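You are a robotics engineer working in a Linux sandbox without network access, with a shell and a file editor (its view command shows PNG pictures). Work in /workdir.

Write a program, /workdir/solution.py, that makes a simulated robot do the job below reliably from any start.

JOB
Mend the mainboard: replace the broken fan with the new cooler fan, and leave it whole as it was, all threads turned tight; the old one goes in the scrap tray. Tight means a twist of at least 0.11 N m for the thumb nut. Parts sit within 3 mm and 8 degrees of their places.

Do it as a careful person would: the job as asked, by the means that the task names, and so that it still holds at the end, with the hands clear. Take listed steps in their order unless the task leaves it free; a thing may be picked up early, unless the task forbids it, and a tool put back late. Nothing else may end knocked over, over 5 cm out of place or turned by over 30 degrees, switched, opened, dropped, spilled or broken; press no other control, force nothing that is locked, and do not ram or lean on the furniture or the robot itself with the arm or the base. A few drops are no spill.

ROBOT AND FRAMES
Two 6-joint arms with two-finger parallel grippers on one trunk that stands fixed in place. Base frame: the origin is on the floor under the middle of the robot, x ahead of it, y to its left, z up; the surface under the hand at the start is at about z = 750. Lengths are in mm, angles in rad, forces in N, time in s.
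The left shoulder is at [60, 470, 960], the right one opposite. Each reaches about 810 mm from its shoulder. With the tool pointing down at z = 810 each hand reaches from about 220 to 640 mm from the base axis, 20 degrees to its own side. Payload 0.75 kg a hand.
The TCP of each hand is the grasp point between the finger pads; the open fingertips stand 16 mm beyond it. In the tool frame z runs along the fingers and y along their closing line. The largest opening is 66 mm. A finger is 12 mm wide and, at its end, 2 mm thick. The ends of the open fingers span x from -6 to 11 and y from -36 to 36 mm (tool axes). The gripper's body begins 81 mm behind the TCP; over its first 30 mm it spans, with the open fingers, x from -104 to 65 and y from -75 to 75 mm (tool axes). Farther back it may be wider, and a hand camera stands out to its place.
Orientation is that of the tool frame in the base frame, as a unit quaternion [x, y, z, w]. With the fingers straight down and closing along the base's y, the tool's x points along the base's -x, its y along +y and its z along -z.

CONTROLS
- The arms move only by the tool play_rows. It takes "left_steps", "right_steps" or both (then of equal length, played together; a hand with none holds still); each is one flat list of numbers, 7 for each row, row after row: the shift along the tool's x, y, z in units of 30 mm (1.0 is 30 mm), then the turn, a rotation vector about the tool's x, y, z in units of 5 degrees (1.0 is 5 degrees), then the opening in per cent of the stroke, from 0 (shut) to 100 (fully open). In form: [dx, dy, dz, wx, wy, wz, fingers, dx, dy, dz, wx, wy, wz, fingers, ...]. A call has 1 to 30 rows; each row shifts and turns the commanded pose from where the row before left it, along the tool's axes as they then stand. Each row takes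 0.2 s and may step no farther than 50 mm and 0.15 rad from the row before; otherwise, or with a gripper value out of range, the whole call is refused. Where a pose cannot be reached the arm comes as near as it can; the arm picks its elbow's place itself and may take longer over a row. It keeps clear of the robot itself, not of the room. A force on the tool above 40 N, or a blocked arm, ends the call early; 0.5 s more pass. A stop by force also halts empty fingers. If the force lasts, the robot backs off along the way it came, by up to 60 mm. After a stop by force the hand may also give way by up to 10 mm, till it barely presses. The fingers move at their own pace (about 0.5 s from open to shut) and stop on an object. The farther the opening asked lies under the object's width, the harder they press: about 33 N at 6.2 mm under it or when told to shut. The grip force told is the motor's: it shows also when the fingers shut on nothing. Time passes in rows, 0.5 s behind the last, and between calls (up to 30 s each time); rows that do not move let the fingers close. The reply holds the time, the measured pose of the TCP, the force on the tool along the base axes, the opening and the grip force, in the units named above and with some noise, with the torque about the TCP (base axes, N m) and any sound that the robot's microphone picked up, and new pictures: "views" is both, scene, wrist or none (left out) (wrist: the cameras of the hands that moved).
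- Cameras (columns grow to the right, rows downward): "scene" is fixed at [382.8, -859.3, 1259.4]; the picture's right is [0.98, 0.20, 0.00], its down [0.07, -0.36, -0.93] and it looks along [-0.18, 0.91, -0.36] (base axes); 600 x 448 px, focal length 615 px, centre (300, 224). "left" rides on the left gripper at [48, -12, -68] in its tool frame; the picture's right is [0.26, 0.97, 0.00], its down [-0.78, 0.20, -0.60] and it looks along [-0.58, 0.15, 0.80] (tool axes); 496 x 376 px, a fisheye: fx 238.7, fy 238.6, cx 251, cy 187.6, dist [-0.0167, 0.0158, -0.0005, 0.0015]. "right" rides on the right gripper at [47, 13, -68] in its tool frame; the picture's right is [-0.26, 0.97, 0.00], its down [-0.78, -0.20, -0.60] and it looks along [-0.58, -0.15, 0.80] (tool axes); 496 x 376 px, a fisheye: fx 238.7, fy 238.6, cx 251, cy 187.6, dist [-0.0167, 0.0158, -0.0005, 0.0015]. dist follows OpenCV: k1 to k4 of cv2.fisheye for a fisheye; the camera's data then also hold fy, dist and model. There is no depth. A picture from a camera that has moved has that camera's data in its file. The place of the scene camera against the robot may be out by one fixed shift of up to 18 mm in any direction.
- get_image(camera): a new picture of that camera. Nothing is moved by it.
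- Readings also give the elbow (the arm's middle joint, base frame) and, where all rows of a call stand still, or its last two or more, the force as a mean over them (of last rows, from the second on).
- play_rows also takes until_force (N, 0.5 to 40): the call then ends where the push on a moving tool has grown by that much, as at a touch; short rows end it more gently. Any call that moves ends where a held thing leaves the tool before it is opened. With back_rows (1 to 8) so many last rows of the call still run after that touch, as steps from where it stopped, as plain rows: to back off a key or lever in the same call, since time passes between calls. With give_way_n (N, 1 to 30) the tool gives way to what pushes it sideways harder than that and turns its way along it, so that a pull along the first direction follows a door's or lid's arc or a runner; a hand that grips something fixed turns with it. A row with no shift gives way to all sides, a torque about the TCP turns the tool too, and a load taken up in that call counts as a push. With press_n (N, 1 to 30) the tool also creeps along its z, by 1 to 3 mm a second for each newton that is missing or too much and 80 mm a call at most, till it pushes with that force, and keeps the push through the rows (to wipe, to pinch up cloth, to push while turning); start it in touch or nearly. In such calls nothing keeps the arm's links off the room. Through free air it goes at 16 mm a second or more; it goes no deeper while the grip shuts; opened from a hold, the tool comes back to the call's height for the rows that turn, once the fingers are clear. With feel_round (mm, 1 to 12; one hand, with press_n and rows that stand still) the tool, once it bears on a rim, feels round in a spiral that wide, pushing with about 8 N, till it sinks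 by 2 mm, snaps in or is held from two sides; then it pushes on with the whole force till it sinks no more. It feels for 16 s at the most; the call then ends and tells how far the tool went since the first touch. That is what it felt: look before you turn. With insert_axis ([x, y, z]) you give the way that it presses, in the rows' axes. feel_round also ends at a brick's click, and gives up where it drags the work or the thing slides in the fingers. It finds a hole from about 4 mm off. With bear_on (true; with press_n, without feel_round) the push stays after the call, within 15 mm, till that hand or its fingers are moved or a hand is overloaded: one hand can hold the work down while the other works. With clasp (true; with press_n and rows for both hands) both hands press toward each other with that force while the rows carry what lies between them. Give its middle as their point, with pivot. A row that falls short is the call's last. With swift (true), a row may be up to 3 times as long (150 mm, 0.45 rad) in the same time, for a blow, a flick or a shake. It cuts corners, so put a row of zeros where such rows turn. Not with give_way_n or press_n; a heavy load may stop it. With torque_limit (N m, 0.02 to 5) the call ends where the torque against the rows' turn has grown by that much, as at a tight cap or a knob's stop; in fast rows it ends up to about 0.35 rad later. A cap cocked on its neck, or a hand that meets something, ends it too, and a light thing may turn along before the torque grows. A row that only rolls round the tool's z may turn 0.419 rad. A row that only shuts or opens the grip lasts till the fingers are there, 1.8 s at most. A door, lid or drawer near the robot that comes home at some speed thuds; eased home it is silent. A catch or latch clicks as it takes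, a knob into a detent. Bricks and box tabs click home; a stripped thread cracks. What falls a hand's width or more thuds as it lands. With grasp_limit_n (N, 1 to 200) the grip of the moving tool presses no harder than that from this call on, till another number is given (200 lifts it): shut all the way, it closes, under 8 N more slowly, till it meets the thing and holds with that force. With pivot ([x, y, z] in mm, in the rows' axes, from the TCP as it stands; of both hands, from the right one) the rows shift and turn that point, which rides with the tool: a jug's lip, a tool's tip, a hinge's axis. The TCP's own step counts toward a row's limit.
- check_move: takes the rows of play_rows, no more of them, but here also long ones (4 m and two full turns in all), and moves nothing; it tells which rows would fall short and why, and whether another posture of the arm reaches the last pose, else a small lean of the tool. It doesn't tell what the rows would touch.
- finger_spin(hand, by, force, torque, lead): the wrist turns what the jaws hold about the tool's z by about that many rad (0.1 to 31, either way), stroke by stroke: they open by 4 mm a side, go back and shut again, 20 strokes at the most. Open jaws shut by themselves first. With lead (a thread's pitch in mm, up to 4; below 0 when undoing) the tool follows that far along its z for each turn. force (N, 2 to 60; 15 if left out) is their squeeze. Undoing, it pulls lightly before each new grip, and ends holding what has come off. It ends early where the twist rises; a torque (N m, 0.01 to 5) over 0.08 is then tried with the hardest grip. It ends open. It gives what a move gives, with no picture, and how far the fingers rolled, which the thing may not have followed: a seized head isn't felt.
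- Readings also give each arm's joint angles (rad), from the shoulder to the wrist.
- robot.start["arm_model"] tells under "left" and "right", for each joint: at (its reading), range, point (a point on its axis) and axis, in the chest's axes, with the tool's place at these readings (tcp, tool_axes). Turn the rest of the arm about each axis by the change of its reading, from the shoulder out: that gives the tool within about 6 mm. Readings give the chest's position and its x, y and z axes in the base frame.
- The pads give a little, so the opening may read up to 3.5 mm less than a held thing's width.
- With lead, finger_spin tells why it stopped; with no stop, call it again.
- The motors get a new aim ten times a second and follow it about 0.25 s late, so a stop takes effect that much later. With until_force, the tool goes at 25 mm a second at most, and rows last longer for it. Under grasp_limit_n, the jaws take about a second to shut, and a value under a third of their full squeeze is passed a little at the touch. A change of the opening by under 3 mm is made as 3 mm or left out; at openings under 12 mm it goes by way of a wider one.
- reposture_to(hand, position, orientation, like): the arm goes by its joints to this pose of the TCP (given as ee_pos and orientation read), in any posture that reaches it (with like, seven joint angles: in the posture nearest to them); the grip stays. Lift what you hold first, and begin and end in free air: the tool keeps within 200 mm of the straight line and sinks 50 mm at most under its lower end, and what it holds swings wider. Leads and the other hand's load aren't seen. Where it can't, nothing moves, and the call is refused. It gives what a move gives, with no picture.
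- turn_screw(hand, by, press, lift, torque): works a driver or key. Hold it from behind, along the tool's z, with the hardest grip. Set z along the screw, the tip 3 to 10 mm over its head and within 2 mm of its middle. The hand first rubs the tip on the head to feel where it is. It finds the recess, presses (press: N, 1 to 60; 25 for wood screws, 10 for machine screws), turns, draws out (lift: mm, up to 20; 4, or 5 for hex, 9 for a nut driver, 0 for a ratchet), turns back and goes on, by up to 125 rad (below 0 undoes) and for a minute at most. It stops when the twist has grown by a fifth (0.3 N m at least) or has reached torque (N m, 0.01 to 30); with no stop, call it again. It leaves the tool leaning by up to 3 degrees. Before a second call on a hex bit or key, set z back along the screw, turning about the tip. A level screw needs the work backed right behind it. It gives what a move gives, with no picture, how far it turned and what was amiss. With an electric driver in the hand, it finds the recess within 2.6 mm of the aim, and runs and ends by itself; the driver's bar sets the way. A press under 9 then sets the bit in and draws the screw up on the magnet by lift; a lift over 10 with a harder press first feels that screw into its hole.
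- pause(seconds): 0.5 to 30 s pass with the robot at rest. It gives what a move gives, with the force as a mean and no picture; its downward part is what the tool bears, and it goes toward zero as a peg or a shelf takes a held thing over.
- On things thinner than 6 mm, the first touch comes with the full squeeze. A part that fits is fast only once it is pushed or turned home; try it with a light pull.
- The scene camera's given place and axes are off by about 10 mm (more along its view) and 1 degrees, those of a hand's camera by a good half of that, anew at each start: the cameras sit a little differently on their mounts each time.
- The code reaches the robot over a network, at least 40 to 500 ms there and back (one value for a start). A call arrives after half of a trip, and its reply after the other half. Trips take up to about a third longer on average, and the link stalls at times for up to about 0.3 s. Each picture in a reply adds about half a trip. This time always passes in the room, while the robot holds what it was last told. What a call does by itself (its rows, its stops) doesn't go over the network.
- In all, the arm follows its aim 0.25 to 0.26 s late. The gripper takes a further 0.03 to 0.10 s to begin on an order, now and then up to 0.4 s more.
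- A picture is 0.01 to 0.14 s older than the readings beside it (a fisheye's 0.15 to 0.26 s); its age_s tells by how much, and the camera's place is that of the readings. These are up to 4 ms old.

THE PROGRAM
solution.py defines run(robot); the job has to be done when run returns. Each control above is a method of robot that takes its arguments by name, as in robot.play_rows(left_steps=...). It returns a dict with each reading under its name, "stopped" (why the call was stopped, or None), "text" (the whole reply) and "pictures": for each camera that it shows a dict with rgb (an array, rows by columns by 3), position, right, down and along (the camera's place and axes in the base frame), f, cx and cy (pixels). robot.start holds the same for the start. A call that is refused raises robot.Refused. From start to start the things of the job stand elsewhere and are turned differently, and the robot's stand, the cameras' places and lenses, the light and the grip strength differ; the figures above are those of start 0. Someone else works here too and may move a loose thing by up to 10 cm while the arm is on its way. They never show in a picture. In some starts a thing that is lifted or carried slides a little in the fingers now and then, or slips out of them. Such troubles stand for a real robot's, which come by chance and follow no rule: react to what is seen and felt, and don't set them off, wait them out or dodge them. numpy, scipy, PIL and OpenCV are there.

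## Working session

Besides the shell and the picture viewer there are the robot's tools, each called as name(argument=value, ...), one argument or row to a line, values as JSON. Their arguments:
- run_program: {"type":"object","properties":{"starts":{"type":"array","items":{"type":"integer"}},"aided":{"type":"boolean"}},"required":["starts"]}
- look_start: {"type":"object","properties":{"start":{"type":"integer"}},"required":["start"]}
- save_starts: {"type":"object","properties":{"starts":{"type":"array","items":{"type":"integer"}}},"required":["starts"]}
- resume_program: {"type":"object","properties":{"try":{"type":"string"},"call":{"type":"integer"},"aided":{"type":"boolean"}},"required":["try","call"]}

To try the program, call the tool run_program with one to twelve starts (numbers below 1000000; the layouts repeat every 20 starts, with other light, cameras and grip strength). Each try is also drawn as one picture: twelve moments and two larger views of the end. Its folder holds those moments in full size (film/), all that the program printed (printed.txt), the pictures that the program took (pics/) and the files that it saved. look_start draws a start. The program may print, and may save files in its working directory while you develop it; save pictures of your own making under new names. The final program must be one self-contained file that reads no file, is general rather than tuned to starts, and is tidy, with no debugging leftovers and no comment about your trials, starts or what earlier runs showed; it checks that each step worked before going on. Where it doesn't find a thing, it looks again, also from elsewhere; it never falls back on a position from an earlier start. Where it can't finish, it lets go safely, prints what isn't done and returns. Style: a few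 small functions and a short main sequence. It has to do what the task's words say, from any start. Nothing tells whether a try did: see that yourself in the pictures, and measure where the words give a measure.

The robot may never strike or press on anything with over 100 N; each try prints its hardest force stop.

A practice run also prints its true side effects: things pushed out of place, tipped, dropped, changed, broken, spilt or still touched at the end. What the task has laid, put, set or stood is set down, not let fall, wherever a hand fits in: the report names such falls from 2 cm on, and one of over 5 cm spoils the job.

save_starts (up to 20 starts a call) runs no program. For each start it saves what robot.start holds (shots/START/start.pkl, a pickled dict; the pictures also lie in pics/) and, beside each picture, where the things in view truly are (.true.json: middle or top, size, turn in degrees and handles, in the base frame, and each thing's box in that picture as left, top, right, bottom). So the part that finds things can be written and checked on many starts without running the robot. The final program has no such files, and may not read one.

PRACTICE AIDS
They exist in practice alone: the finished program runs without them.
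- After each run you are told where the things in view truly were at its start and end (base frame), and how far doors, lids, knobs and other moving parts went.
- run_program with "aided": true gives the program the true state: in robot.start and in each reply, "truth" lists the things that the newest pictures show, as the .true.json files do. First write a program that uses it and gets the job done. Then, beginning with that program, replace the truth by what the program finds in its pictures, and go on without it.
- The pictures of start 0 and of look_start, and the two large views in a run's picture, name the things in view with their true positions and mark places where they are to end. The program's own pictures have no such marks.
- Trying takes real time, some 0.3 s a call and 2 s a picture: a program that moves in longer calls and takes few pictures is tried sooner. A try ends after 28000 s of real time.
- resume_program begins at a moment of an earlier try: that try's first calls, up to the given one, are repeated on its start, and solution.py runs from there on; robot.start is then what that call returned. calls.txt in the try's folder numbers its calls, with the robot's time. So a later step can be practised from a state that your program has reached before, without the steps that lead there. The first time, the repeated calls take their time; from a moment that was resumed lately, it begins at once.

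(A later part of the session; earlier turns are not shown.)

run_program(
  starts=[55,56,57,58,59,60,61,62,63,64,65,66],
)

```text
start 55: the program ran to its end; ended at 1533 s after 965 calls; force stops 0; side effects: none; picture: runs/047_start55/film.png
truly, at the start (base frame, mm): mainboard middle [297.0, -286.0, 805.0], turned -87.0 degrees; cooler fan middle [372.0, -90.0, 757.0], turned -89.0 degrees; air duct middle [297.0, -286.0, 820.0], turned -87.0 degrees; dust filter middle [297.0, -286.0, 831.0], turned -87.0 degrees; fan grille middle [297.0, -286.0, 840.0], turned -87.0 degrees; brass spacer middle [276.0, -267.0, 849.0], turned -87.0 degrees; brass spacer middle [319.0, -305.0, 849.0], turned -87.0 degrees; thumb nut middle [276.0, -267.0, 860.0], turned -87.0 degrees; thumb nut middle [319.0, -305.0, 860.0], turned -87.0 degrees; broken fan middle [297.0, -286.0, 805.0], turned -87.0 degrees; scrap top [314.0, 104.0, 754.0], turned -2.0 degrees; scrap tray middle [314.0, 104.0, 765.0], turned -2.0 degrees; patch lead middle [502.0, 9.0, 753.0]; hard drive middle [492.0, -185.0, 760.0], turned -88.0 degrees; case screw middle [472.0, 173.0, 768.0], turned 10.0 degrees; left patch plug middle [568.0, 10.0, 757.0], turned -90.0 degrees
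truly, at the end (base frame, mm): mainboard middle [292.0, -290.0, 805.0], turned -88.0 degrees; cooler fan middle [292.0, -289.0, 805.0], turned -88.0 degrees; air duct middle [292.0, -290.0, 820.0], turned -88.0 degrees; dust filter middle [292.0, -290.0, 831.0], turned -88.0 degrees; fan grille middle [292.0, -289.0, 840.0], turned -88.0 degrees; brass spacer middle [271.0, -270.0, 849.0], turned -88.0 degrees; brass spacer middle [313.0, -309.0, 849.0], turned -87.0 degrees; thumb nut middle [272.0, -271.0, 860.0], turned -177.0 degrees; thumb nut middle [313.0, -309.0, 860.0], turned -152.0 degrees; broken fan middle [324.0, 101.0, 761.0], turned -87.0 degrees; scrap top [314.0, 104.0, 754.0], turned -2.0 degrees; cross screwdriver middle [435.0, -605.0, 765.0], turned -86.0 degrees; hard drive middle [492.0, -445.0, 760.0], turned -89.0 degrees; usb stick middle [500.0, -620.0, 754.0], turned -80.0 degrees; scrap tray middle [314.0, 104.0, 765.0], turned -2.0 degrees; dock clone button middle [559.0, -535.0, 777.0], slid to -0.0 (shut 0.0, open 2.0)
truly, parts that move: dock clone button slides from 0 (shut) to 2 (open) mm: -0 at the start, -0 to -0 on the way, -0 at the end; dock test button slides from 0 (shut) to 2 (open) mm: -0 at the start, -0 to -0 on the way, -0 at the end
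The fan is replaced and both thumb nuts are tight.

start 56: the program ran to its end; ended at 1579 s after 982 calls; force stops 0; side effects: none; picture: runs/047_start56/film.png
truly, at the start (base frame, mm): mainboard middle [340.0, -144.0, 805.0], turned -102.0 degrees; cooler fan middle [370.0, 105.0, 757.0], turned -82.0 degrees; air duct middle [340.0, -144.0, 820.0], turned -102.0 degrees; dust filter middle [340.0, -144.0, 831.0], turned -102.0 degrees; fan grille middle [340.0, -144.0, 840.0], turned -102.0 degrees; brass spacer middle [325.0, -120.0, 849.0], turned -102.0 degrees; brass spacer middle [355.0, -168.0, 849.0], turned -102.0 degrees; thumb nut middle [325.0, -120.0, 860.0], turned -102.0 degrees; thumb nut middle [355.0, -168.0, 860.0], turned -102.0 degrees; broken fan middle [340.0, -144.0, 805.0], turned -102.0 degrees; scrap top [345.0, 217.0, 754.0], turned -49.0 degrees; hard drive middle [542.0, -85.0, 760.0], turned -89.0 degrees; scrap tray middle [345.0, 217.0, 765.0], turned -49.0 degrees; hard drive middle [542.0, -345.0, 760.0], turned -89.0 degrees; cross screwdriver middle [485.0, -505.0, 765.0], turned -86.0 degrees; patch lead middle [553.0, 109.0, 753.0]
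truly, at the end (base frame, mm): mainboard middle [338.0, -145.0, 805.0], turned -103.0 degrees; cooler fan middle [338.0, -146.0, 805.0], turned -103.0 degrees; air duct middle [338.0, -146.0, 820.0], turned -103.0 degrees; dust filter middle [338.0, -146.0, 831.0], turned -103.0 degrees; fan grille middle [338.0, -146.0, 840.0], turned -103.0 degrees; brass spacer middle [324.0, -122.0, 849.0], turned -103.0 degrees; brass spacer middle [353.0, -169.0, 849.0], turned -103.0 degrees; thumb nut middle [323.0, -122.0, 860.0], turned 141.0 degrees; thumb nut middle [354.0, -169.0, 860.0], turned 151.0 degrees; broken fan middle [346.0, 218.0, 761.0], turned -102.0 degrees; scrap top [345.0, 217.0, 754.0], turned -49.0 degrees; cross screwdriver middle [485.0, -505.0, 765.0], turned -86.0 degrees; scrap tray middle [345.0, 217.0, 765.0], turned -49.0 degrees; usb stick middle [550.0, -520.0, 754.0], turned -80.0 degrees; hard drive middle [542.0, -345.0, 760.0], turned -89.0 degrees; dock test button middle [609.0, -480.0, 777.0], slid to -0.0 (shut 0.0, open 2.0)
truly, parts that move: dock clone button slides from 0 (shut) to 2 (open) mm: -0 at the start, -0 to -0 on the way, -0 at the end; dock test button slides from 0 (shut) to 2 (open) mm: -0 at the start, -0 to -0 on the way, -0 at the end; dock erase button slides from 0 (shut) to 2 (open) mm: -0 at the start, -0 to -0 on the way, -0 at the end
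The fan is replaced and both thumb nuts are tight.

start 57: the program ran to its end; ended at 1501 s after 991 calls; force stops 0; side effects: none; picture: runs/047_start57/film.png
truly, at the start (base frame, mm): mainboard middle [346.0, -263.0, 805.0], turned -84.0 degrees; cooler fan middle [390.0, -45.0, 757.0], turned -86.0 degrees; air duct middle [346.0, -263.0, 820.0], turned -84.0 degrees; dust filter middle [346.0, -263.0, 831.0], turned -84.0 degrees; fan grille middle [346.0, -263.0, 840.0], turned -84.0 degrees; brass spacer middle [324.0, -246.0, 849.0], turned -84.0 degrees; brass spacer middle [368.0, -281.0, 849.0], turned -84.0 degrees; thumb nut middle [324.0, -246.0, 860.0], turned -84.0 degrees; thumb nut middle [368.0, -281.0, 860.0], turned -84.0 degrees; broken fan middle [346.0, -263.0, 805.0], turned -84.0 degrees; scrap top [340.0, 135.0, 754.0], turned -92.0 degrees; hard drive middle [543.0, -316.0, 760.0], turned -91.0 degrees; hard drive middle [542.0, -445.0, 760.0], turned -89.0 degrees; cross screwdriver middle [485.0, -605.0, 765.0], turned -86.0 degrees; computer side cover middle [730.0, 670.0, 905.0], turned -87.0 degrees; paper ball middle [638.0, 262.0, 768.0]
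truly, at the end (base frame, mm): mainboard middle [344.0, -263.0, 805.0], turned -84.0 degrees; cooler fan middle [344.0, -263.0, 805.0], turned -84.0 degrees; air duct middle [344.0, -263.0, 820.0], turned -84.0 degrees; dust filter middle [345.0, -263.0, 831.0], turned -84.0 degrees; fan grille middle [345.0, -263.0, 840.0], turned -84.0 degrees; brass spacer middle [322.0, -245.0, 849.0], turned -86.0 degrees; brass spacer middle [366.0, -281.0, 849.0], turned -84.0 degrees; thumb nut middle [322.0, -245.0, 860.0], turned 153.0 degrees; thumb nut middle [366.0, -281.0, 860.0], turned -163.0 degrees; broken fan middle [346.0, 132.0, 761.0], turned -84.0 degrees; scrap top [340.0, 135.0, 754.0], turned -92.0 degrees; cross screwdriver middle [485.0, -605.0, 765.0], turned -86.0 degrees; scrap tray middle [340.0, 135.0, 765.0], turned -92.0 degrees; hard drive middle [542.0, -445.0, 760.0], turned -89.0 degrees; usb stick middle [550.0, -620.0, 754.0], turned -80.0 degrees; dock clone button middle [609.0, -535.0, 777.0], slid to -0.0 (shut 0.0, open 2.0)
truly, parts that move: dock clone button slides from 0 (shut) to 2 (open) mm: -0 at the start, -0 to -0 on the way, -0 at the end; dock test button slides from 0 (shut) to 2 (open) mm: -0 at the start, -0 to -0 on the way, -0 at the end; dock erase button slides from 0 (shut) to 2 (open) mm: -0 at the start, -0 to -0 on the way, -0 at the end; label print button slides from 0 (shut) to 2 (open) mm: -0 at the start, -0 to -0 on the way, -0 at the end
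The fan is replaced and both thumb nuts are tight.

start 58: the program ran to its end; ended at 1525 s after 1002 calls; force stops 0; side effects: none; picture: runs/047_start58/film.png
truly, at the start (base frame, mm): mainboard middle [338.0, -153.0, 805.0], turned -79.0 degrees; cooler fan middle [370.0, 55.0, 757.0], turned -82.0 degrees; air duct middle [338.0, -153.0, 820.0], turned -79.0 degrees; dust filter middle [338.0, -153.0, 831.0], turned -79.0 degrees; fan grille middle [338.0, -153.0, 840.0], turned -79.0 degrees; brass spacer middle [315.0, -137.0, 849.0], turned -79.0 degrees; brass spacer middle [361.0, -169.0, 849.0], turned -79.0 degrees; thumb nut middle [315.0, -137.0, 860.0], turned -79.0 degrees; thumb nut middle [361.0, -169.0, 860.0], turned -79.0 degrees; broken fan middle [338.0, -153.0, 805.0], turned -79.0 degrees; scrap top [340.0, 185.0, 754.0], turned -92.0 degrees; scrap tray middle [340.0, 185.0, 765.0], turned -92.0 degrees; patch lead middle [552.0, 59.0, 753.0]; hard drive middle [542.0, -135.0, 760.0], turned -88.0 degrees; case screw middle [522.0, 223.0, 768.0], turned 10.0 degrees; right patch plug middle [618.0, -40.0, 757.0], turned -90.0 degrees
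truly, at the end (base frame, mm): mainboard middle [337.0, -155.0, 805.0], turned -79.0 degrees; cooler fan middle [337.0, -155.0, 805.0], turned -79.0 degrees; air duct middle [337.0, -155.0, 820.0], turned -79.0 degrees; dust filter middle [337.0, -155.0, 831.0], turned -79.0 degrees; fan grille middle [337.0, -155.0, 840.0], turned -79.0 degrees; brass spacer middle [313.0, -139.0, 849.0], turned -77.0 degrees; brass spacer middle [360.0, -171.0, 849.0], turned -79.0 degrees; thumb nut middle [313.0, -139.0, 860.0], turned 143.0 degrees; thumb nut middle [360.0, -171.0, 860.0], turned -160.0 degrees; broken fan middle [341.0, 183.0, 761.0], turned -79.0 degrees; scrap top [338.0, 191.0, 754.0], turned -92.0 degrees; cross screwdriver middle [485.0, -555.0, 765.0], turned -86.0 degrees; scrap tray middle [338.0, 191.0, 765.0], turned -92.0 degrees; hard drive middle [542.0, -395.0, 760.0], turned -89.0 degrees; usb stick middle [550.0, -570.0, 754.0], turned -80.0 degrees; dock clone button middle [609.0, -485.0, 777.0], slid to -0.0 (shut 0.0, open 2.0)
truly, parts that move: dock clone button slides from 0 (shut) to 2 (open) mm: -0 at the start, -0 to -0 on the way, -0 at the end; dock test button slides from 0 (shut) to 2 (open) mm: -0 at the start, -0 to -0 on the way, -0 at the end; dock erase button slides from 0 (shut) to 2 (open) mm: -0 at the start, -0 to -0 on the way, -0 at the end
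Mishap: the dust filter is not where it was.
The fan is replaced and both thumb nuts are tight.

start 59: the program ran to its end; ended at 1777 s after 1138 calls; force stops 0; side effects: none; picture: runs/047_start59/film.png
truly, at the start (base frame, mm): mainboard middle [388.0, -135.0, 805.0], turned -86.0 degrees; cooler fan middle [432.0, 14.0, 757.0], turned -85.0 degrees; air duct middle [388.0, -135.0, 820.0], turned -86.0 degrees; dust filter middle [388.0, -135.0, 831.0], turned -86.0 degrees; fan grille middle [388.0, -135.0, 840.0], turned -86.0 degrees; brass spacer middle [366.0, -117.0, 849.0], turned -86.0 degrees; brass spacer middle [409.0, -153.0, 849.0], turned -86.0 degrees; thumb nut middle [366.0, -117.0, 860.0], turned -86.0 degrees; thumb nut middle [409.0, -153.0, 860.0], turned -86.0 degrees; broken fan middle [388.0, -135.0, 805.0], turned -86.0 degrees; scrap top [390.0, 135.0, 754.0], turned -92.0 degrees; scrap tray middle [390.0, 135.0, 765.0], turned -92.0 degrees; steel parts dish middle [590.0, 185.0, 771.0], turned -90.0 degrees; patch lead middle [602.0, 9.0, 753.0]; hard drive middle [593.0, -316.0, 760.0], turned -91.0 degrees; hard drive middle [592.0, -185.0, 760.0], turned -89.0 degrees
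truly, at the end (base frame, mm): mainboard middle [386.0, -135.0, 805.0], turned -86.0 degrees; cooler fan middle [386.0, -136.0, 805.0], turned -86.0 degrees; air duct middle [387.0, -136.0, 820.0], turned -86.0 degrees; dust filter middle [387.0, -136.0, 831.0], turned -86.0 degrees; fan grille middle [387.0, -135.0, 840.0], turned -86.0 degrees; brass spacer middle [365.0, -117.0, 849.0], turned -71.0 degrees; brass spacer middle [408.0, -154.0, 849.0], turned -79.0 degrees; thumb nut middle [365.0, -117.0, 860.0], turned -122.0 degrees; thumb nut middle [408.0, -154.0, 860.0], turned 134.0 degrees; broken fan middle [393.0, 130.0, 761.0], turned -86.0 degrees; scrap top [390.0, 135.0, 754.0], turned -92.0 degrees; cross screwdriver middle [535.0, -605.0, 765.0], turned -86.0 degrees; scrap tray middle [390.0, 135.0, 765.0], turned -92.0 degrees; hard drive middle [592.0, -445.0, 760.0], turned -89.0 degrees; usb stick middle [600.0, -620.0, 754.0], turned -80.0 degrees; dock clone button middle [659.0, -535.0, 777.0], slid to -0.0 (shut 0.0, open 2.0)
truly, parts that move: dock clone button slides from 0 (shut) to 2 (open) mm: -0 at the start, -0 to -0 on the way, -0 at the end; label print button slides from 0 (shut) to 2 (open) mm: -0 at the start, -0 to -0 on the way, -0 at the end; dock test button slides from 0 (shut) to 2 (open) mm: -0 at the start, -0 to -0 on the way, -0 at the end
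Mishap: the cooler fan is not where it was.
The fan is replaced and both thumb nuts are tight.

start 60: the program ran to its end; ended at 1680 s after 1018 calls; force stops 0; side effects: none; picture: runs/047_start60/film.png
truly, at the start (base frame, mm): mainboard middle [288.0, -144.0, 805.0], turned -90.0 degrees; cooler fan middle [345.0, 142.0, 757.0], turned -86.0 degrees; air duct middle [288.0, -144.0, 820.0], turned -90.0 degrees; dust filter middle [288.0, -144.0, 831.0], turned -90.0 degrees; fan grille middle [288.0, -144.0, 840.0], turned -90.0 degrees; brass spacer middle [268.0, -124.0, 849.0], turned -90.0 degrees; brass spacer middle [308.0, -164.0, 849.0], turned -90.0 degrees; thumb nut middle [268.0, -124.0, 860.0], turned -90.0 degrees; thumb nut middle [308.0, -164.0, 860.0], turned -90.0 degrees; broken fan middle [288.0, -144.0, 805.0], turned -90.0 degrees; scrap top [265.0, 242.0, 754.0], turned 133.0 degrees; hard drive middle [492.0, -35.0, 760.0], turned -88.0 degrees; cross screwdriver middle [435.0, -455.0, 765.0], turned -86.0 degrees; usb stick middle [500.0, -470.0, 754.0], turned -80.0 degrees; dock erase button middle [559.0, -475.0, 777.0], slid to -0.0 (shut 0.0, open 2.0); dock test button middle [559.0, -430.0, 777.0], slid to -0.0 (shut 0.0, open 2.0)
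truly, at the end (base frame, mm): mainboard middle [287.0, -145.0, 805.0], turned -90.0 degrees; cooler fan middle [287.0, -146.0, 805.0], turned -90.0 degrees; air duct middle [287.0, -145.0, 820.0], turned -90.0 degrees; dust filter middle [286.0, -146.0, 831.0], turned -90.0 degrees; fan grille middle [286.0, -146.0, 840.0], turned -90.0 degrees; broken fan middle [262.0, 244.0, 761.0], turned -90.0 degrees; scrap top [265.0, 242.0, 754.0], turned 133.0 degrees; scrap tray middle [265.0, 242.0, 765.0], turned 133.0 degrees; cross screwdriver middle [435.0, -455.0, 765.0], turned -86.0 degrees; usb stick middle [500.0, -470.0, 754.0], turned -80.0 degrees; memory module middle [440.0, -669.0, 752.0], turned 2.0 degrees; dock erase button middle [559.0, -475.0, 777.0], slid to -0.0 (shut 0.0, open 2.0); dock test button middle [559.0, -430.0, 777.0], slid to -0.0 (shut 0.0, open 2.0); steel parts dish middle [490.0, 335.0, 771.0], turned -90.0 degrees; hard drive middle [492.0, -295.0, 760.0], turned -89.0 degrees; hard drive middle [570.0, -610.0, 760.0], turned -90.0 degrees
truly, parts that move: dock erase button slides from 0 (shut) to 2 (open) mm: -0 at the start, -0 to -0 on the way, -0 at the end; dock test button slides from 0 (shut) to 2 (open) mm: -0 at the start, -0 to -0 on the way, -0 at the end; dock clone button slides from 0 (shut) to 2 (open) mm: -0 at the start, -0 to -0 on the way, -0 at the end; label print button slides from 0 (shut) to 2 (open) mm: -0 at the start, -0 to -0 on the way, -0 at the end
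The fan is replaced and both thumb nuts are tight.

start 61: the program ran to its end; ended at 1763 s after 1060 calls; force stops 0; side effects: none; picture: runs/047_start61/film.png
truly, at the start (base frame, mm): mainboard middle [326.0, -135.0, 805.0], turned -95.0 degrees; cooler fan middle [387.0, 30.0, 757.0], turned -86.0 degrees; air duct middle [326.0, -135.0, 820.0], turned -95.0 degrees; dust filter middle [326.0, -135.0, 831.0], turned -95.0 degrees; fan grille middle [326.0, -135.0, 840.0], turned -95.0 degrees; brass spacer middle [308.0, -113.0, 849.0], turned -95.0 degrees; brass spacer middle [344.0, -157.0, 849.0], turned -95.0 degrees; thumb nut middle [308.0, -113.0, 860.0], turned -95.0 degrees; thumb nut middle [344.0, -157.0, 860.0], turned -95.0 degrees; broken fan middle [326.0, -135.0, 805.0], turned -95.0 degrees; scrap top [340.0, 185.0, 754.0], turned -92.0 degrees; scrap tray middle [340.0, 185.0, 765.0], turned -92.0 degrees; patch lead middle [552.0, 59.0, 753.0]; hard drive middle [542.0, -135.0, 760.0], turned -88.0 degrees; hard drive middle [543.0, -266.0, 760.0], turned -91.0 degrees; hard drive middle [542.0, -395.0, 760.0], turned -89.0 degrees
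truly, at the end (base frame, mm): mainboard middle [325.0, -135.0, 805.0], turned -95.0 degrees; cooler fan middle [325.0, -136.0, 805.0], turned -95.0 degrees; air duct middle [325.0, -136.0, 820.0], turned -95.0 degrees; dust filter middle [325.0, -136.0, 831.0], turned -95.0 degrees; fan grille middle [325.0, -136.0, 840.0], turned -95.0 degrees; brass spacer middle [307.0, -114.0, 849.0], turned -95.0 degrees; brass spacer middle [343.0, -157.0, 849.0], turned -95.0 degrees; thumb nut middle [307.0, -113.0, 860.0], turned 144.0 degrees; thumb nut middle [343.0, -157.0, 860.0], turned 109.0 degrees; broken fan middle [343.0, 182.0, 761.0], turned -95.0 degrees; scrap top [340.0, 185.0, 754.0], turned -92.0 degrees; cross screwdriver middle [485.0, -555.0, 765.0], turned -86.0 degrees; scrap tray middle [340.0, 185.0, 765.0], turned -92.0 degrees; hard drive middle [542.0, -395.0, 760.0], turned -89.0 degrees; usb stick middle [550.0, -570.0, 754.0], turned -80.0 degrees; dock clone button middle [609.0, -485.0, 777.0], slid to -0.0 (shut 0.0, open 2.0)
truly, parts that move: label print button slides from 0 (shut) to 2 (open) mm: -0 at the start, -0 to -0 on the way, -0 at the end; dock clone button slides from 0 (shut) to 2 (open) mm: -0 at the start, -0 to -0 on the way, -0 at the end; dock test button slides from 0 (shut) to 2 (open) mm: -0 at the start, -0 to -0 on the way, -0 at the end; dock erase button slides from 0 (shut) to 2 (open) mm: -0 at the start, -0 to -0 on the way, -0 at the end
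The fan is replaced and both thumb nuts are tight.

start 62: the program ran to its end; ended at 1812 s after 1138 calls; force stops 0; side effects: none; picture: runs/047_start62/film.png
truly, at the start (base frame, mm): mainboard middle [394.0, -153.0, 805.0], turned -89.0 degrees; cooler fan middle [399.0, 84.0, 757.0], turned -80.0 degrees; air duct middle [394.0, -153.0, 820.0], turned -89.0 degrees; dust filter middle [394.0, -153.0, 831.0], turned -89.0 degrees; fan grille middle [394.0, -153.0, 840.0], turned -89.0 degrees; brass spacer middle [373.0, -134.0, 849.0], turned -89.0 degrees; brass spacer middle [414.0, -173.0, 849.0], turned -89.0 degrees; thumb nut middle [373.0, -134.0, 860.0], turned -89.0 degrees; thumb nut middle [414.0, -173.0, 860.0], turned -89.0 degrees; broken fan middle [394.0, -153.0, 805.0], turned -89.0 degrees; hard drive middle [593.0, -216.0, 760.0], turned -91.0 degrees; hard drive middle [592.0, -345.0, 760.0], turned -89.0 degrees; scrap tray middle [403.0, 200.0, 765.0], turned -158.0 degrees; cross screwdriver middle [535.0, -505.0, 765.0], turned -86.0 degrees; hard drive middle [592.0, -85.0, 760.0], turned -89.0 degrees; dock clone button middle [659.0, -435.0, 777.0], slid to -0.0 (shut 0.0, open 2.0)
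truly, at the end (base frame, mm): mainboard middle [392.0, -154.0, 805.0], turned -90.0 degrees; cooler fan middle [392.0, -153.0, 805.0], turned -90.0 degrees; air duct middle [392.0, -154.0, 820.0], turned -90.0 degrees; dust filter middle [392.0, -154.0, 831.0], turned -90.0 degrees; fan grille middle [392.0, -154.0, 840.0], turned -90.0 degrees; brass spacer middle [372.0, -134.0, 849.0], turned -90.0 degrees; brass spacer middle [412.0, -174.0, 849.0], turned -80.0 degrees; thumb nut middle [372.0, -134.0, 860.0], turned 129.0 degrees; thumb nut middle [413.0, -174.0, 860.0], turned -179.0 degrees; broken fan middle [404.0, 198.0, 761.0], turned -89.0 degrees; scrap top [403.0, 200.0, 754.0], turned -158.0 degrees; cross screwdriver middle [535.0, -505.0, 765.0], turned -86.0 degrees; scrap tray middle [403.0, 200.0, 765.0], turned -158.0 degrees; usb stick middle [600.0, -520.0, 754.0], turned -80.0 degrees; hard drive middle [592.0, -345.0, 760.0], turned -89.0 degrees; memory module middle [540.0, -720.0, 752.0], turned 2.0 degrees
truly, parts that move: dock clone button slides from 0 (shut) to 2 (open) mm: -0 at the start, -0 to -0 on the way, -0 at the end; label print button slides from 0 (shut) to 2 (open) mm: -0 at the start, -0 to -0 on the way, -0 at the end; dock test button slides from 0 (shut) to 2 (open) mm: -0 at the start, -0 to -0 on the way, -0 at the end; dock erase button slides from 0 (shut) to 2 (open) mm: -0 at the start, -0 to -0 on the way, -0 at the end
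Mishap: the spacer does not sit well in the fingers.
Mishap: the cooler fan is not where it was.
The fan is replaced and both thumb nuts are tight.

start 63: the program ran to its end; ended at 1681 s after 1034 calls; force stops 0; side effects: none; picture: runs/047_start63/film.png
truly, at the start (base frame, mm): mainboard middle [293.0, -142.0, 805.0], turned -86.0 degrees; cooler fan middle [351.0, 83.0, 757.0], turned -87.0 degrees; air duct middle [293.0, -142.0, 820.0], turned -86.0 degrees; dust filter middle [293.0, -142.0, 831.0], turned -86.0 degrees; fan grille middle [293.0, -142.0, 840.0], turned -86.0 degrees; brass spacer middle [272.0, -123.0, 849.0], turned -86.0 degrees; brass spacer middle [315.0, -161.0, 849.0], turned -86.0 degrees; thumb nut middle [272.0, -123.0, 860.0], turned -86.0 degrees; thumb nut middle [315.0, -161.0, 860.0], turned -86.0 degrees; broken fan middle [293.0, -142.0, 805.0], turned -86.0 degrees; scrap top [290.0, 235.0, 754.0], turned -92.0 degrees; hard drive middle [492.0, -345.0, 760.0], turned -89.0 degrees; hard drive middle [492.0, -85.0, 760.0], turned -88.0 degrees; patch lead middle [502.0, 109.0, 753.0]; hard drive middle [493.0, -216.0, 760.0], turned -91.0 degrees; cross screwdriver middle [435.0, -505.0, 765.0], turned -86.0 degrees
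truly, at the end (base frame, mm): mainboard middle [292.0, -143.0, 805.0], turned -86.0 degrees; cooler fan middle [293.0, -143.0, 805.0], turned -86.0 degrees; air duct middle [293.0, -142.0, 820.0], turned -86.0 degrees; dust filter middle [292.0, -143.0, 831.0], turned -85.0 degrees; fan grille middle [292.0, -143.0, 840.0], turned -85.0 degrees; brass spacer middle [271.0, -124.0, 849.0], turned -86.0 degrees; brass spacer middle [313.0, -162.0, 849.0], turned -61.0 degrees; thumb nut middle [271.0, -124.0, 860.0], turned 123.0 degrees; thumb nut middle [314.0, -161.0, 860.0], turned -174.0 degrees; broken fan middle [294.0, 233.0, 761.0], turned -86.0 degrees; scrap top [290.0, 237.0, 754.0], turned -92.0 degrees; cross screwdriver middle [435.0, -505.0, 765.0], turned -86.0 degrees; scrap tray middle [290.0, 237.0, 765.0], turned -92.0 degrees; usb stick middle [500.0, -520.0, 754.0], turned -80.0 degrees; dock test button middle [559.0, -480.0, 777.0], slid to -0.0 (shut 0.0, open 2.0); dock erase button middle [559.0, -525.0, 777.0], slid to -0.0 (shut 0.0, open 2.0)
truly, parts that move: dock clone button slides from 0 (shut) to 2 (open) mm: -0 at the start, -0 to -0 on the way, -0 at the end; label print button slides from 0 (shut) to 2 (open) mm: -0 at the start, -0 to -0 on the way, -0 at the end; dock test button slides from 0 (shut) to 2 (open) mm: -0 at the start, -0 to -0 on the way, -0 at the end; dock erase button slides from 0 (shut) to 2 (open) mm: -0 at the start, -0 to -0 on the way, -0 at the end
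The fan is replaced and both thumb nuts are tight.

start 64: the program ran to its end; ended at 1639 s after 1116 calls; force stops 0; side effects: none; picture: runs/047_start64/film.png
truly, at the start (base frame, mm): mainboard middle [326.0, -158.0, 805.0], turned -108.0 degrees; cooler fan middle [397.0, 113.0, 757.0], turned -87.0 degrees; air duct middle [326.0, -158.0, 820.0], turned -108.0 degrees; dust filter middle [326.0, -158.0, 831.0], turned -108.0 degrees; fan grille middle [326.0, -158.0, 840.0], turned -108.0 degrees; brass spacer middle [313.0, -133.0, 849.0], turned -108.0 degrees; brass spacer middle [339.0, -184.0, 849.0], turned -108.0 degrees; thumb nut middle [313.0, -133.0, 860.0], turned -108.0 degrees; thumb nut middle [339.0, -184.0, 860.0], turned -108.0 degrees; broken fan middle [326.0, -158.0, 805.0], turned -108.0 degrees; scrap top [316.0, 245.0, 754.0], turned 124.0 degrees; scrap tray middle [316.0, 245.0, 765.0], turned 124.0 degrees; hard drive middle [542.0, -35.0, 760.0], turned -89.0 degrees; patch lead middle [553.0, 159.0, 753.0]; right patch plug middle [618.0, 60.0, 757.0], turned -90.0 degrees; cross screwdriver middle [485.0, -455.0, 765.0], turned -86.0 degrees
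truly, at the end (base frame, mm): mainboard middle [322.0, -162.0, 805.0], turned -108.0 degrees; cooler fan middle [322.0, -162.0, 805.0], turned -108.0 degrees; air duct middle [323.0, -162.0, 820.0], turned -108.0 degrees; dust filter middle [322.0, -163.0, 831.0], turned -108.0 degrees; fan grille middle [323.0, -162.0, 840.0], turned -108.0 degrees; brass spacer middle [309.0, -137.0, 849.0], turned -108.0 degrees; brass spacer middle [335.0, -188.0, 849.0], turned -113.0 degrees; thumb nut middle [310.0, -137.0, 860.0], turned 74.0 degrees; thumb nut middle [335.0, -187.0, 860.0], turned 103.0 degrees; broken fan middle [317.0, 247.0, 761.0], turned -108.0 degrees; scrap top [316.0, 244.0, 754.0], turned 124.0 degrees; scrap tray middle [316.0, 244.0, 765.0], turned 124.0 degrees; cross screwdriver middle [485.0, -455.0, 765.0], turned -86.0 degrees; usb stick middle [550.0, -470.0, 754.0], turned -80.0 degrees; memory module middle [490.0, -670.0, 752.0], turned 2.0 degrees; dock erase button middle [609.0, -475.0, 777.0], slid to -0.0 (shut 0.0, open 2.0)
truly, parts that move: dock clone button slides from 0 (shut) to 2 (open) mm: -0 at the start, -0 to -0 on the way, -0 at the end; dock erase button slides from 0 (shut) to 2 (open) mm: -0 at the start, -0 to -0 on the way, -0 at the end; dock test button slides from 0 (shut) to 2 (open) mm: -0 at the start, -0 to -0 on the way, -0 at the end
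Mishap: the spacer is not where it was.
The fan is replaced and both thumb nuts are tight.

start 65: the program ran to its end; ended at 1578 s after 1079 calls; force stops 0; side effects: none; picture: runs/047_start65/film.png
truly, at the start (base frame, mm): mainboard middle [396.0, -343.0, 805.0], turned -96.0 degrees; cooler fan middle [406.0, -118.0, 757.0], turned -76.0 degrees; air duct middle [396.0, -343.0, 820.0], turned -96.0 degrees; dust filter middle [396.0, -343.0, 831.0], turned -96.0 degrees; fan grille middle [396.0, -343.0, 840.0], turned -96.0 degrees; brass spacer middle [378.0, -321.0, 849.0], turned -96.0 degrees; brass spacer middle [413.0, -365.0, 849.0], turned -96.0 degrees; thumb nut middle [378.0, -321.0, 860.0], turned -96.0 degrees; thumb nut middle [413.0, -365.0, 860.0], turned -96.0 degrees; broken fan middle [396.0, -343.0, 805.0], turned -96.0 degrees; scrap top [413.0, 64.0, 754.0], turned 71.0 degrees; scrap tray middle [413.0, 64.0, 765.0], turned 71.0 degrees; case screw middle [572.0, 123.0, 768.0], turned 10.0 degrees; patch lead middle [602.0, -41.0, 753.0]; steel parts dish middle [590.0, 135.0, 771.0], turned -90.0 degrees; cross screwdriver middle [535.0, -655.0, 765.0], turned -86.0 degrees
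truly, at the end (base frame, mm): mainboard middle [393.0, -344.0, 805.0], turned -97.0 degrees; cooler fan middle [393.0, -344.0, 805.0], turned -97.0 degrees; air duct middle [393.0, -344.0, 820.0], turned -97.0 degrees; dust filter middle [392.0, -344.0, 831.0], turned -97.0 degrees; fan grille middle [392.0, -344.0, 840.0], turned -97.0 degrees; brass spacer middle [375.0, -322.0, 849.0], turned -97.0 degrees; brass spacer middle [410.0, -366.0, 849.0], turned -97.0 degrees; thumb nut middle [375.0, -321.0, 860.0], turned 170.0 degrees; thumb nut middle [410.0, -366.0, 860.0], turned -180.0 degrees; broken fan middle [414.0, 60.0, 761.0], turned -96.0 degrees; scrap top [413.0, 64.0, 754.0], turned 71.0 degrees; cross screwdriver middle [535.0, -655.0, 765.0], turned -86.0 degrees; hard drive middle [592.0, -495.0, 760.0], turned -89.0 degrees; hard drive middle [593.0, -366.0, 760.0], turned -91.0 degrees; scrap tray middle [413.0, 64.0, 765.0], turned 71.0 degrees; usb stick middle [600.0, -670.0, 754.0], turned -80.0 degrees
truly, parts that move: dock clone button slides from 0 (shut) to 2 (open) mm: -0 at the start, -0 to -0 on the way, -0 at the end; label print button slides from 0 (shut) to 2 (open) mm: -0 at the start, -0 to -0 on the way, -0 at the end; dock erase button slides from 0 (shut) to 2 (open) mm: -0 at the start, -0 to -0 on the way, -0 at the end; dock test button slides from 0 (shut) to 2 (open) mm: -0 at the start, -0 to -0 on the way, -0 at the end
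The fan is replaced and both thumb nuts are tight.

start 66: the program ran to its end; ended at 1153 s after 626 calls; force stops 0; side effects: none; picture: runs/047_start66/film.png
truly, at the start (base frame, mm): mainboard middle [381.0, -109.0, 805.0], turned -76.0 degrees; cooler fan middle [427.0, 89.0, 757.0], turned -80.0 degrees; air duct middle [381.0, -109.0, 820.0], turned -76.0 degrees; dust filter middle [381.0, -109.0, 831.0], turned -76.0 degrees; fan grille middle [381.0, -109.0, 840.0], turned -76.0 degrees; brass spacer middle [357.0, -94.0, 849.0], turned -76.0 degrees; brass spacer middle [405.0, -124.0, 849.0], turned -76.0 degrees; thumb nut middle [357.0, -94.0, 860.0], turned -76.0 degrees; thumb nut middle [405.0, -124.0, 860.0], turned -76.0 degrees; broken fan middle [381.0, -109.0, 805.0], turned -76.0 degrees; scrap top [432.0, 186.0, 754.0], turned 82.0 degrees; scrap tray middle [432.0, 186.0, 765.0], turned 82.0 degrees; hard drive middle [592.0, -85.0, 760.0], turned -89.0 degrees; patch lead middle [603.0, 109.0, 753.0]; hard drive middle [593.0, -216.0, 760.0], turned -91.0 degrees
truly, at the end (base frame, mm): mainboard middle [390.0, -104.0, 805.0], turned -60.0 degrees; cooler fan middle [427.0, 89.0, 757.0], turned -80.0 degrees; air duct middle [321.0, -265.0, 757.0], turned -75.0 degrees; dust filter middle [464.0, -346.0, 754.0], turned -76.0 degrees; fan grille middle [383.0, -346.0, 754.0], turned -76.0 degrees; brass spacer middle [454.0, -265.0, 755.0], turned -76.0 degrees; brass spacer middle [421.0, -305.0, 755.0], turned -76.0 degrees; thumb nut middle [374.0, -289.0, 756.0], turned -164.0 degrees; thumb nut middle [408.0, -265.0, 756.0], turned -113.0 degrees; broken fan middle [351.0, -429.0, 757.0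], turned -76.0 degrees; scrap top [432.0, 186.0, 754.0], turned 82.0 degrees; cross screwdriver middle [535.0, -505.0, 765.0], turned -86.0 degrees; scrap tray middle [432.0, 186.0, 765.0], turned 82.0 degrees; usb stick middle [600.0, -520.0, 754.0], turned -80.0 degrees; hard drive middle [592.0, -345.0, 760.0], turned -89.0 degrees; dock test button middle [659.0, -480.0, 777.0], slid to -0.0 (shut 0.0, open 2.0)
truly, parts that move: dock erase button slides from 0 (shut) to 2 (open) mm: -0 at the start, -0 to -0 on the way, -0 at the end; dock clone button slides from 0 (shut) to 2 (open) mm: -0 at the start, -0 to -0 on the way, -0 at the end; dock test button slides from 0 (shut) to 2 (open) mm: -0 at the start, -0 to -0 on the way, -0 at the end
Mishap: something is in the right hand's way.
Mishap: the fingers missed the broken fan.
Mishap: the fingers missed the broken fan.
Mishap: the fingers missed the broken fan.
Mishap: the fingers missed the broken fan.
Mishap: the fingers missed the broken fan.
Mishap: the fingers missed the broken fan.
Mishap: the fingers missed the broken fan.
Mishap: the fingers missed the broken fan.
Mishap: the fingers missed the broken fan.
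Mishap: the fingers missed the broken fan.
Not done: scrap (broken fan), put_on (cooler fan), put_on (air duct), put_on (dust filter), put_on (grille), put_on (spacer), put_on (spacer), put_on (thumb nut), put_on (thumb nut)
```

```bash
cd /workdir; ls runs/047_start66 runs/047_start66/film; ls runs/047_start66/pics | grep png | tr '\n' ' '
```

```text
runs/047_start66:
calls.txt
film
film.png
pics
printed.txt
solution.py

runs/047_start66/film:
00_0s.png
01_36s.png
02_92s.png
03_139s.png
04_193s.png
05_269s.png
06_411s.png
07_567s.png
08_701s.png
09_828s.png
10_1018s.png
11_1153s.png
000_left.png 000_right.png 000_scene.png 004_right.png 007_right.png 009_right.png 013_right.png 016_right.png 019_right.png 024_right.png 027_right.png 030_right.png 035_left.png 037_left.png 040_left.png 043_left.png 046_left.png 050_left.png 053_left.png 056_left.png 059_left.png 063_right.png 065_right.png 068_right.png 074_right.png 084_right.png 092_right.png 098_right.png 107_right.png 116_right.png 129_right.png 136_right.png 149_right.png 153_right.png 167_right.png 171_right.png 173_right.png 175_right.png 181_right.png 187_right.png 197_right.png 204_right.png 212_right.png 220_right.png 226_right.png 233_right.png 240_right.png 250_right.png 254_right.png 265_right.png 268_right.png 270_right.png 291_right.png 295_right.png 307_right.png 310_right.png 312_right.png 323_right.png 328_right.png 340_right.png 343_right.png 346_right.png 359_right.png 363_right.png 376_right.png 379_right.png 381_right.png 393_right.png 397_right.png 409_right.png 412_right.png 415_right.png 423_right.png 427_right.png 433_right.png 438_right.png 455_right.png 458_right.png 460_right.png 463_right.png 465_right.png 475_right.png 480_right.png 492_right.png 496_left.png 499_right.png 501_right.png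 522_right.png 524_right.png 526_right.png 541_right.png 543_right.png 545_right.png 561_right.png 563_right.png 565_right.png 567_right.png 580_right.png 583_right.png 585_right.png 598_right.png 600_right.png 602_right.png 619_right.png 621_right.png 623_right.png 638_right.png 640_right.png 642_right.png 660_right.png 662_right.png 664_right.png 672_right.png 674_right.png 677_right.png 
```

View /workdir/runs/047_start66/film.png

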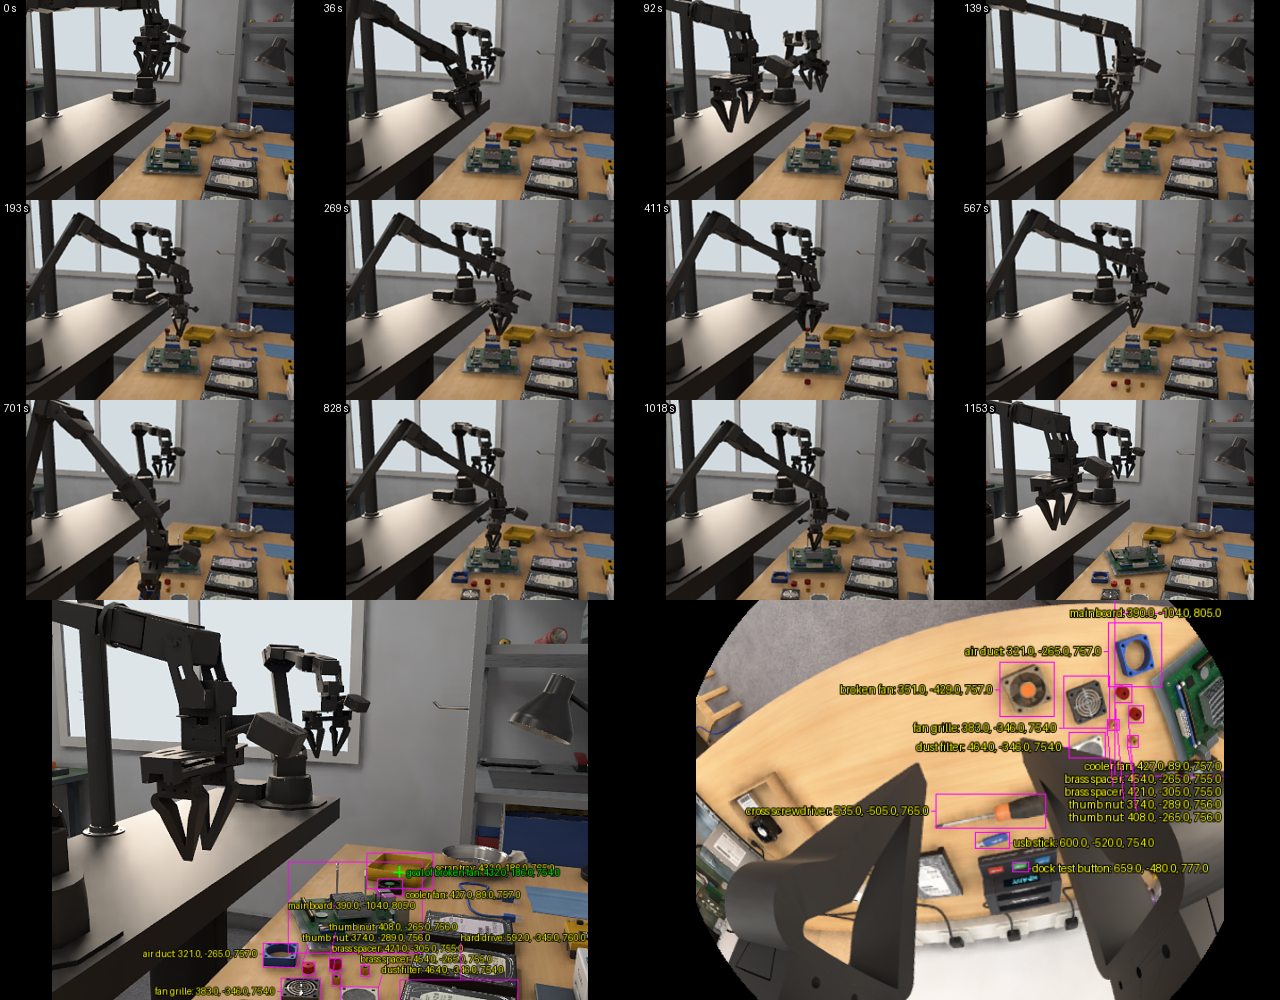

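View /workdir/runs/047_start60/film.png

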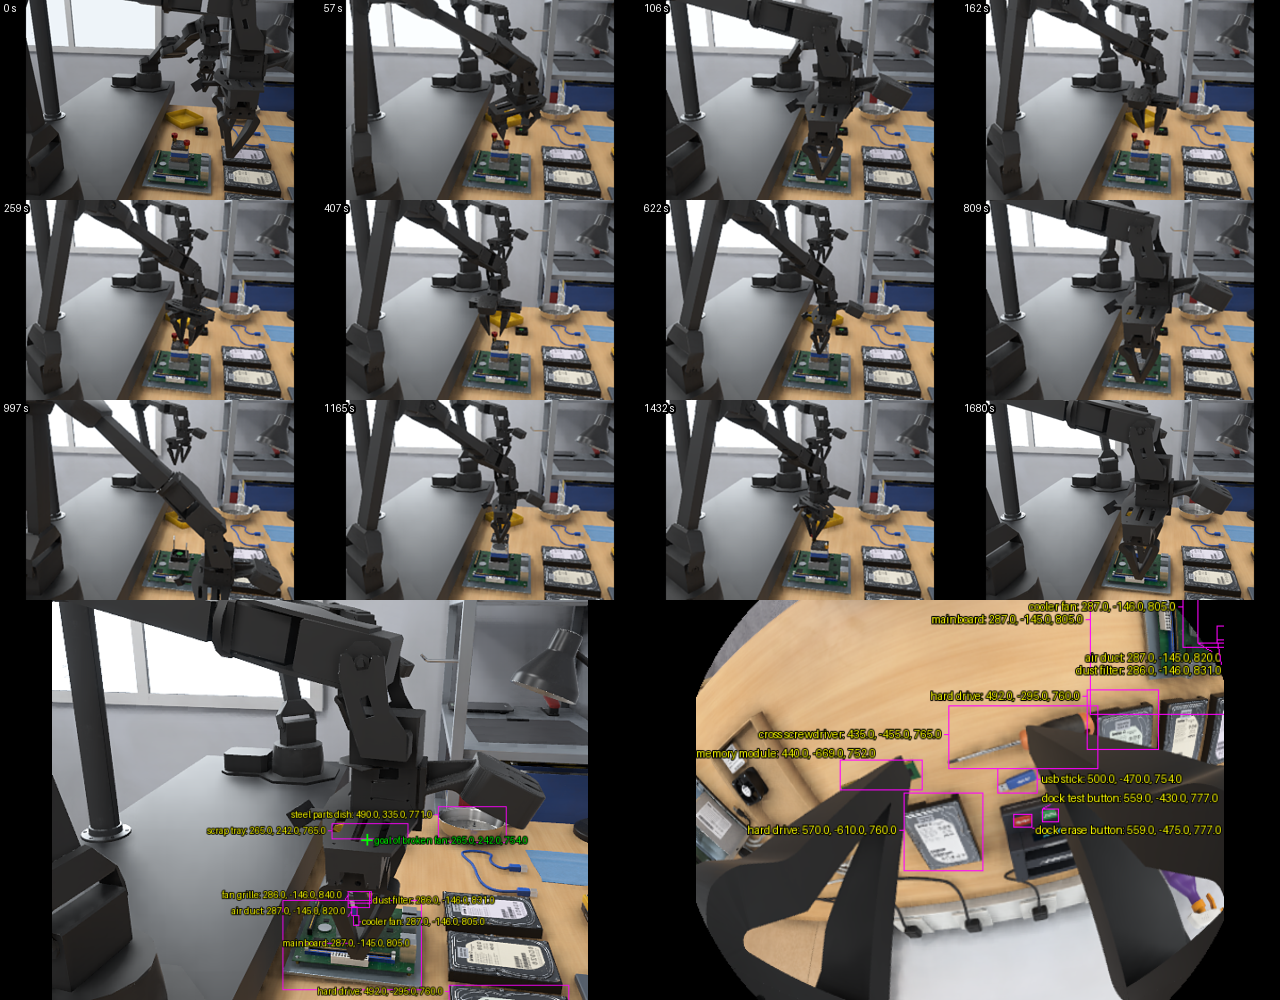

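```bash
cd /workdir && cat > dev/p1.py <<'EOF'
import sys,glob,os,cv2,numpy as np
ims=[]
for a in sys.argv[2:]:
    run,n=a.split(':')
    fs=sorted(glob.glob(f'/workdir/runs/{run}/pics/*_*.png'),key=lambda f:int(os.path.basename(f).split('_')[0]))
    f=fs[int(n)] if n.startswith('-') else [f for f in fs if int(os.path.basename(f).split('_')[0])==int(n)][0]
    im=cv2.resize(cv2.imread(f)[20:280,90:410],None,fx=1.5,fy=1.5,interpolation=cv2.INTER_CUBIC)
    cv2.putText(im,run+' '+os.path.basename(f),(3,14),0,.5,(255,0,255),1);ims.append(im)
c=int(sys.argv[1]);ims+=[ims[0]*0]*(-len(ims)%c)
cv2.imwrite('/workdir/v/z.png',np.vstack([np.hstack(ims[i:i+c]) for i in range(0,len(ims),c)]))
EOF
python3 dev/p1.py 3 047_start66:393 047_start66:415 047_start66:423 047_start66:427 047_start66:501 047_start60:-1; sed -n '378,400p' runs/047_start66/calls.txt | tr '\n' ';'
```

```text
378 689.6 s play_rows;379 691.2 s play_rows;380 692.4 s play_rows;381 693.7 s play_rows;382 698.8 s play_rows;383 700.5 s play_rows;384 701.4 s play_rows;385 703.1 s play_rows;386 706.6 s play_rows;387 708.4 s play_rows;388 709.3 s play_rows;389 711.3 s play_rows;390 713.2 s play_rows;391 714.4 s play_rows;392 715.5 s play_rows;393 716.6 s play_rows;394 717.7 s play_rows;395 718.9 s play_rows;396 720.0 s play_rows;397 721.1 s play_rows;398 722.3 s play_rows;399 723.5 s play_rows;400 724.6 s play_rows;
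```

View /workdir/v/z.png

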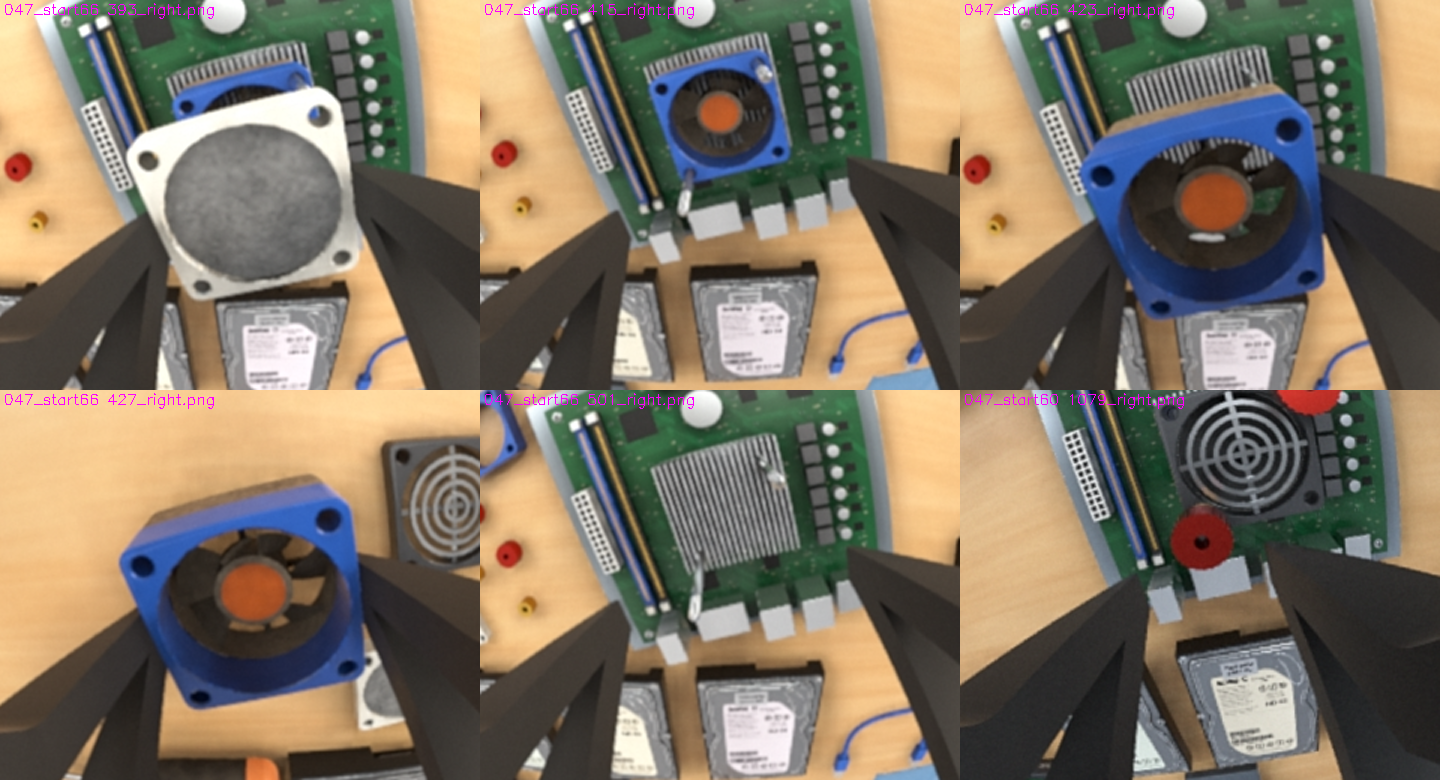

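```bash
cd /workdir && cat runs/047_start66/pics/415_right.json; echo; awk '{printf "%s:%s(%.1f) ", $1,$2,$2-p; p=$2}' runs/047_start66/calls.txt | tr ' ' '\n' | sed -n '340,392p' | tr '\n' ' '; cp solution.py /tmp/keep.py
```

```text
{"position": [340.4, -109.4, 968.3], "right": [-0.0296, 0.9987, -0.042], "down": [0.7949, 0.049, 0.6048], "along": [0.6062, -0.0155, -0.7953], "f": 238.7, "cx": 251.0, "cy": 187.6, "fy": 238.6, "dist": [-0.0167, 0.0158, -0.0005, 0.0015], "model": "fisheye", "age_s": 0.194}
340:626.3(1.2) 341:627.4(1.1) 342:628.5(1.1) 343:630.3(1.8) 344:633.6(3.3) 345:634.6(1.0) 346:635.9(1.3) 347:639.8(3.9) 348:641.6(1.8) 349:642.7(1.1) 350:644.3(1.6) 351:645.5(1.2) 352:646.6(1.1) 353:647.7(1.1) 354:648.9(1.2) 355:650.0(1.1) 356:651.1(1.1) 357:652.2(1.1) 358:653.4(1.2) 359:654.7(1.3) 360:656.4(1.7) 361:657.3(0.9) 362:659.2(1.9) 363:661.3(2.1) 364:662.2(0.9) 365:666.3(4.1) 366:667.3(1.0) 367:669.9(2.6) 368:671.0(1.1) 369:672.1(1.1) 370:673.2(1.1) 371:674.4(1.2) 372:675.7(1.3) 373:679.6(3.9) 374:680.5(0.9) 375:681.8(1.3) 376:686.9(5.1) 377:688.6(1.7) 378:689.6(1.0) 379:691.2(1.6) 380:692.4(1.2) 381:693.7(1.3) 382:698.8(5.1) 383:700.5(1.7) 384:701.4(0.9) 385:703.1(1.7) 386:706.6(3.5) 387:708.4(1.8) 388:709.3(0.9) 389:711.3(2.0) 390:713.2(1.9) 391:714.4(1.2) 392:715.5(1.1) 
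```

```bash
cd /workdir && cat > solution.py <<'EOF'
def run(robot):
    r = robot.start
    print(r['t'], r['right_ee_pos'], r['right_orientation'], r['right_gripper_width'], r['right_contact_force'], r['right_joint angles'])
EOF
```

```text
(no output)
```

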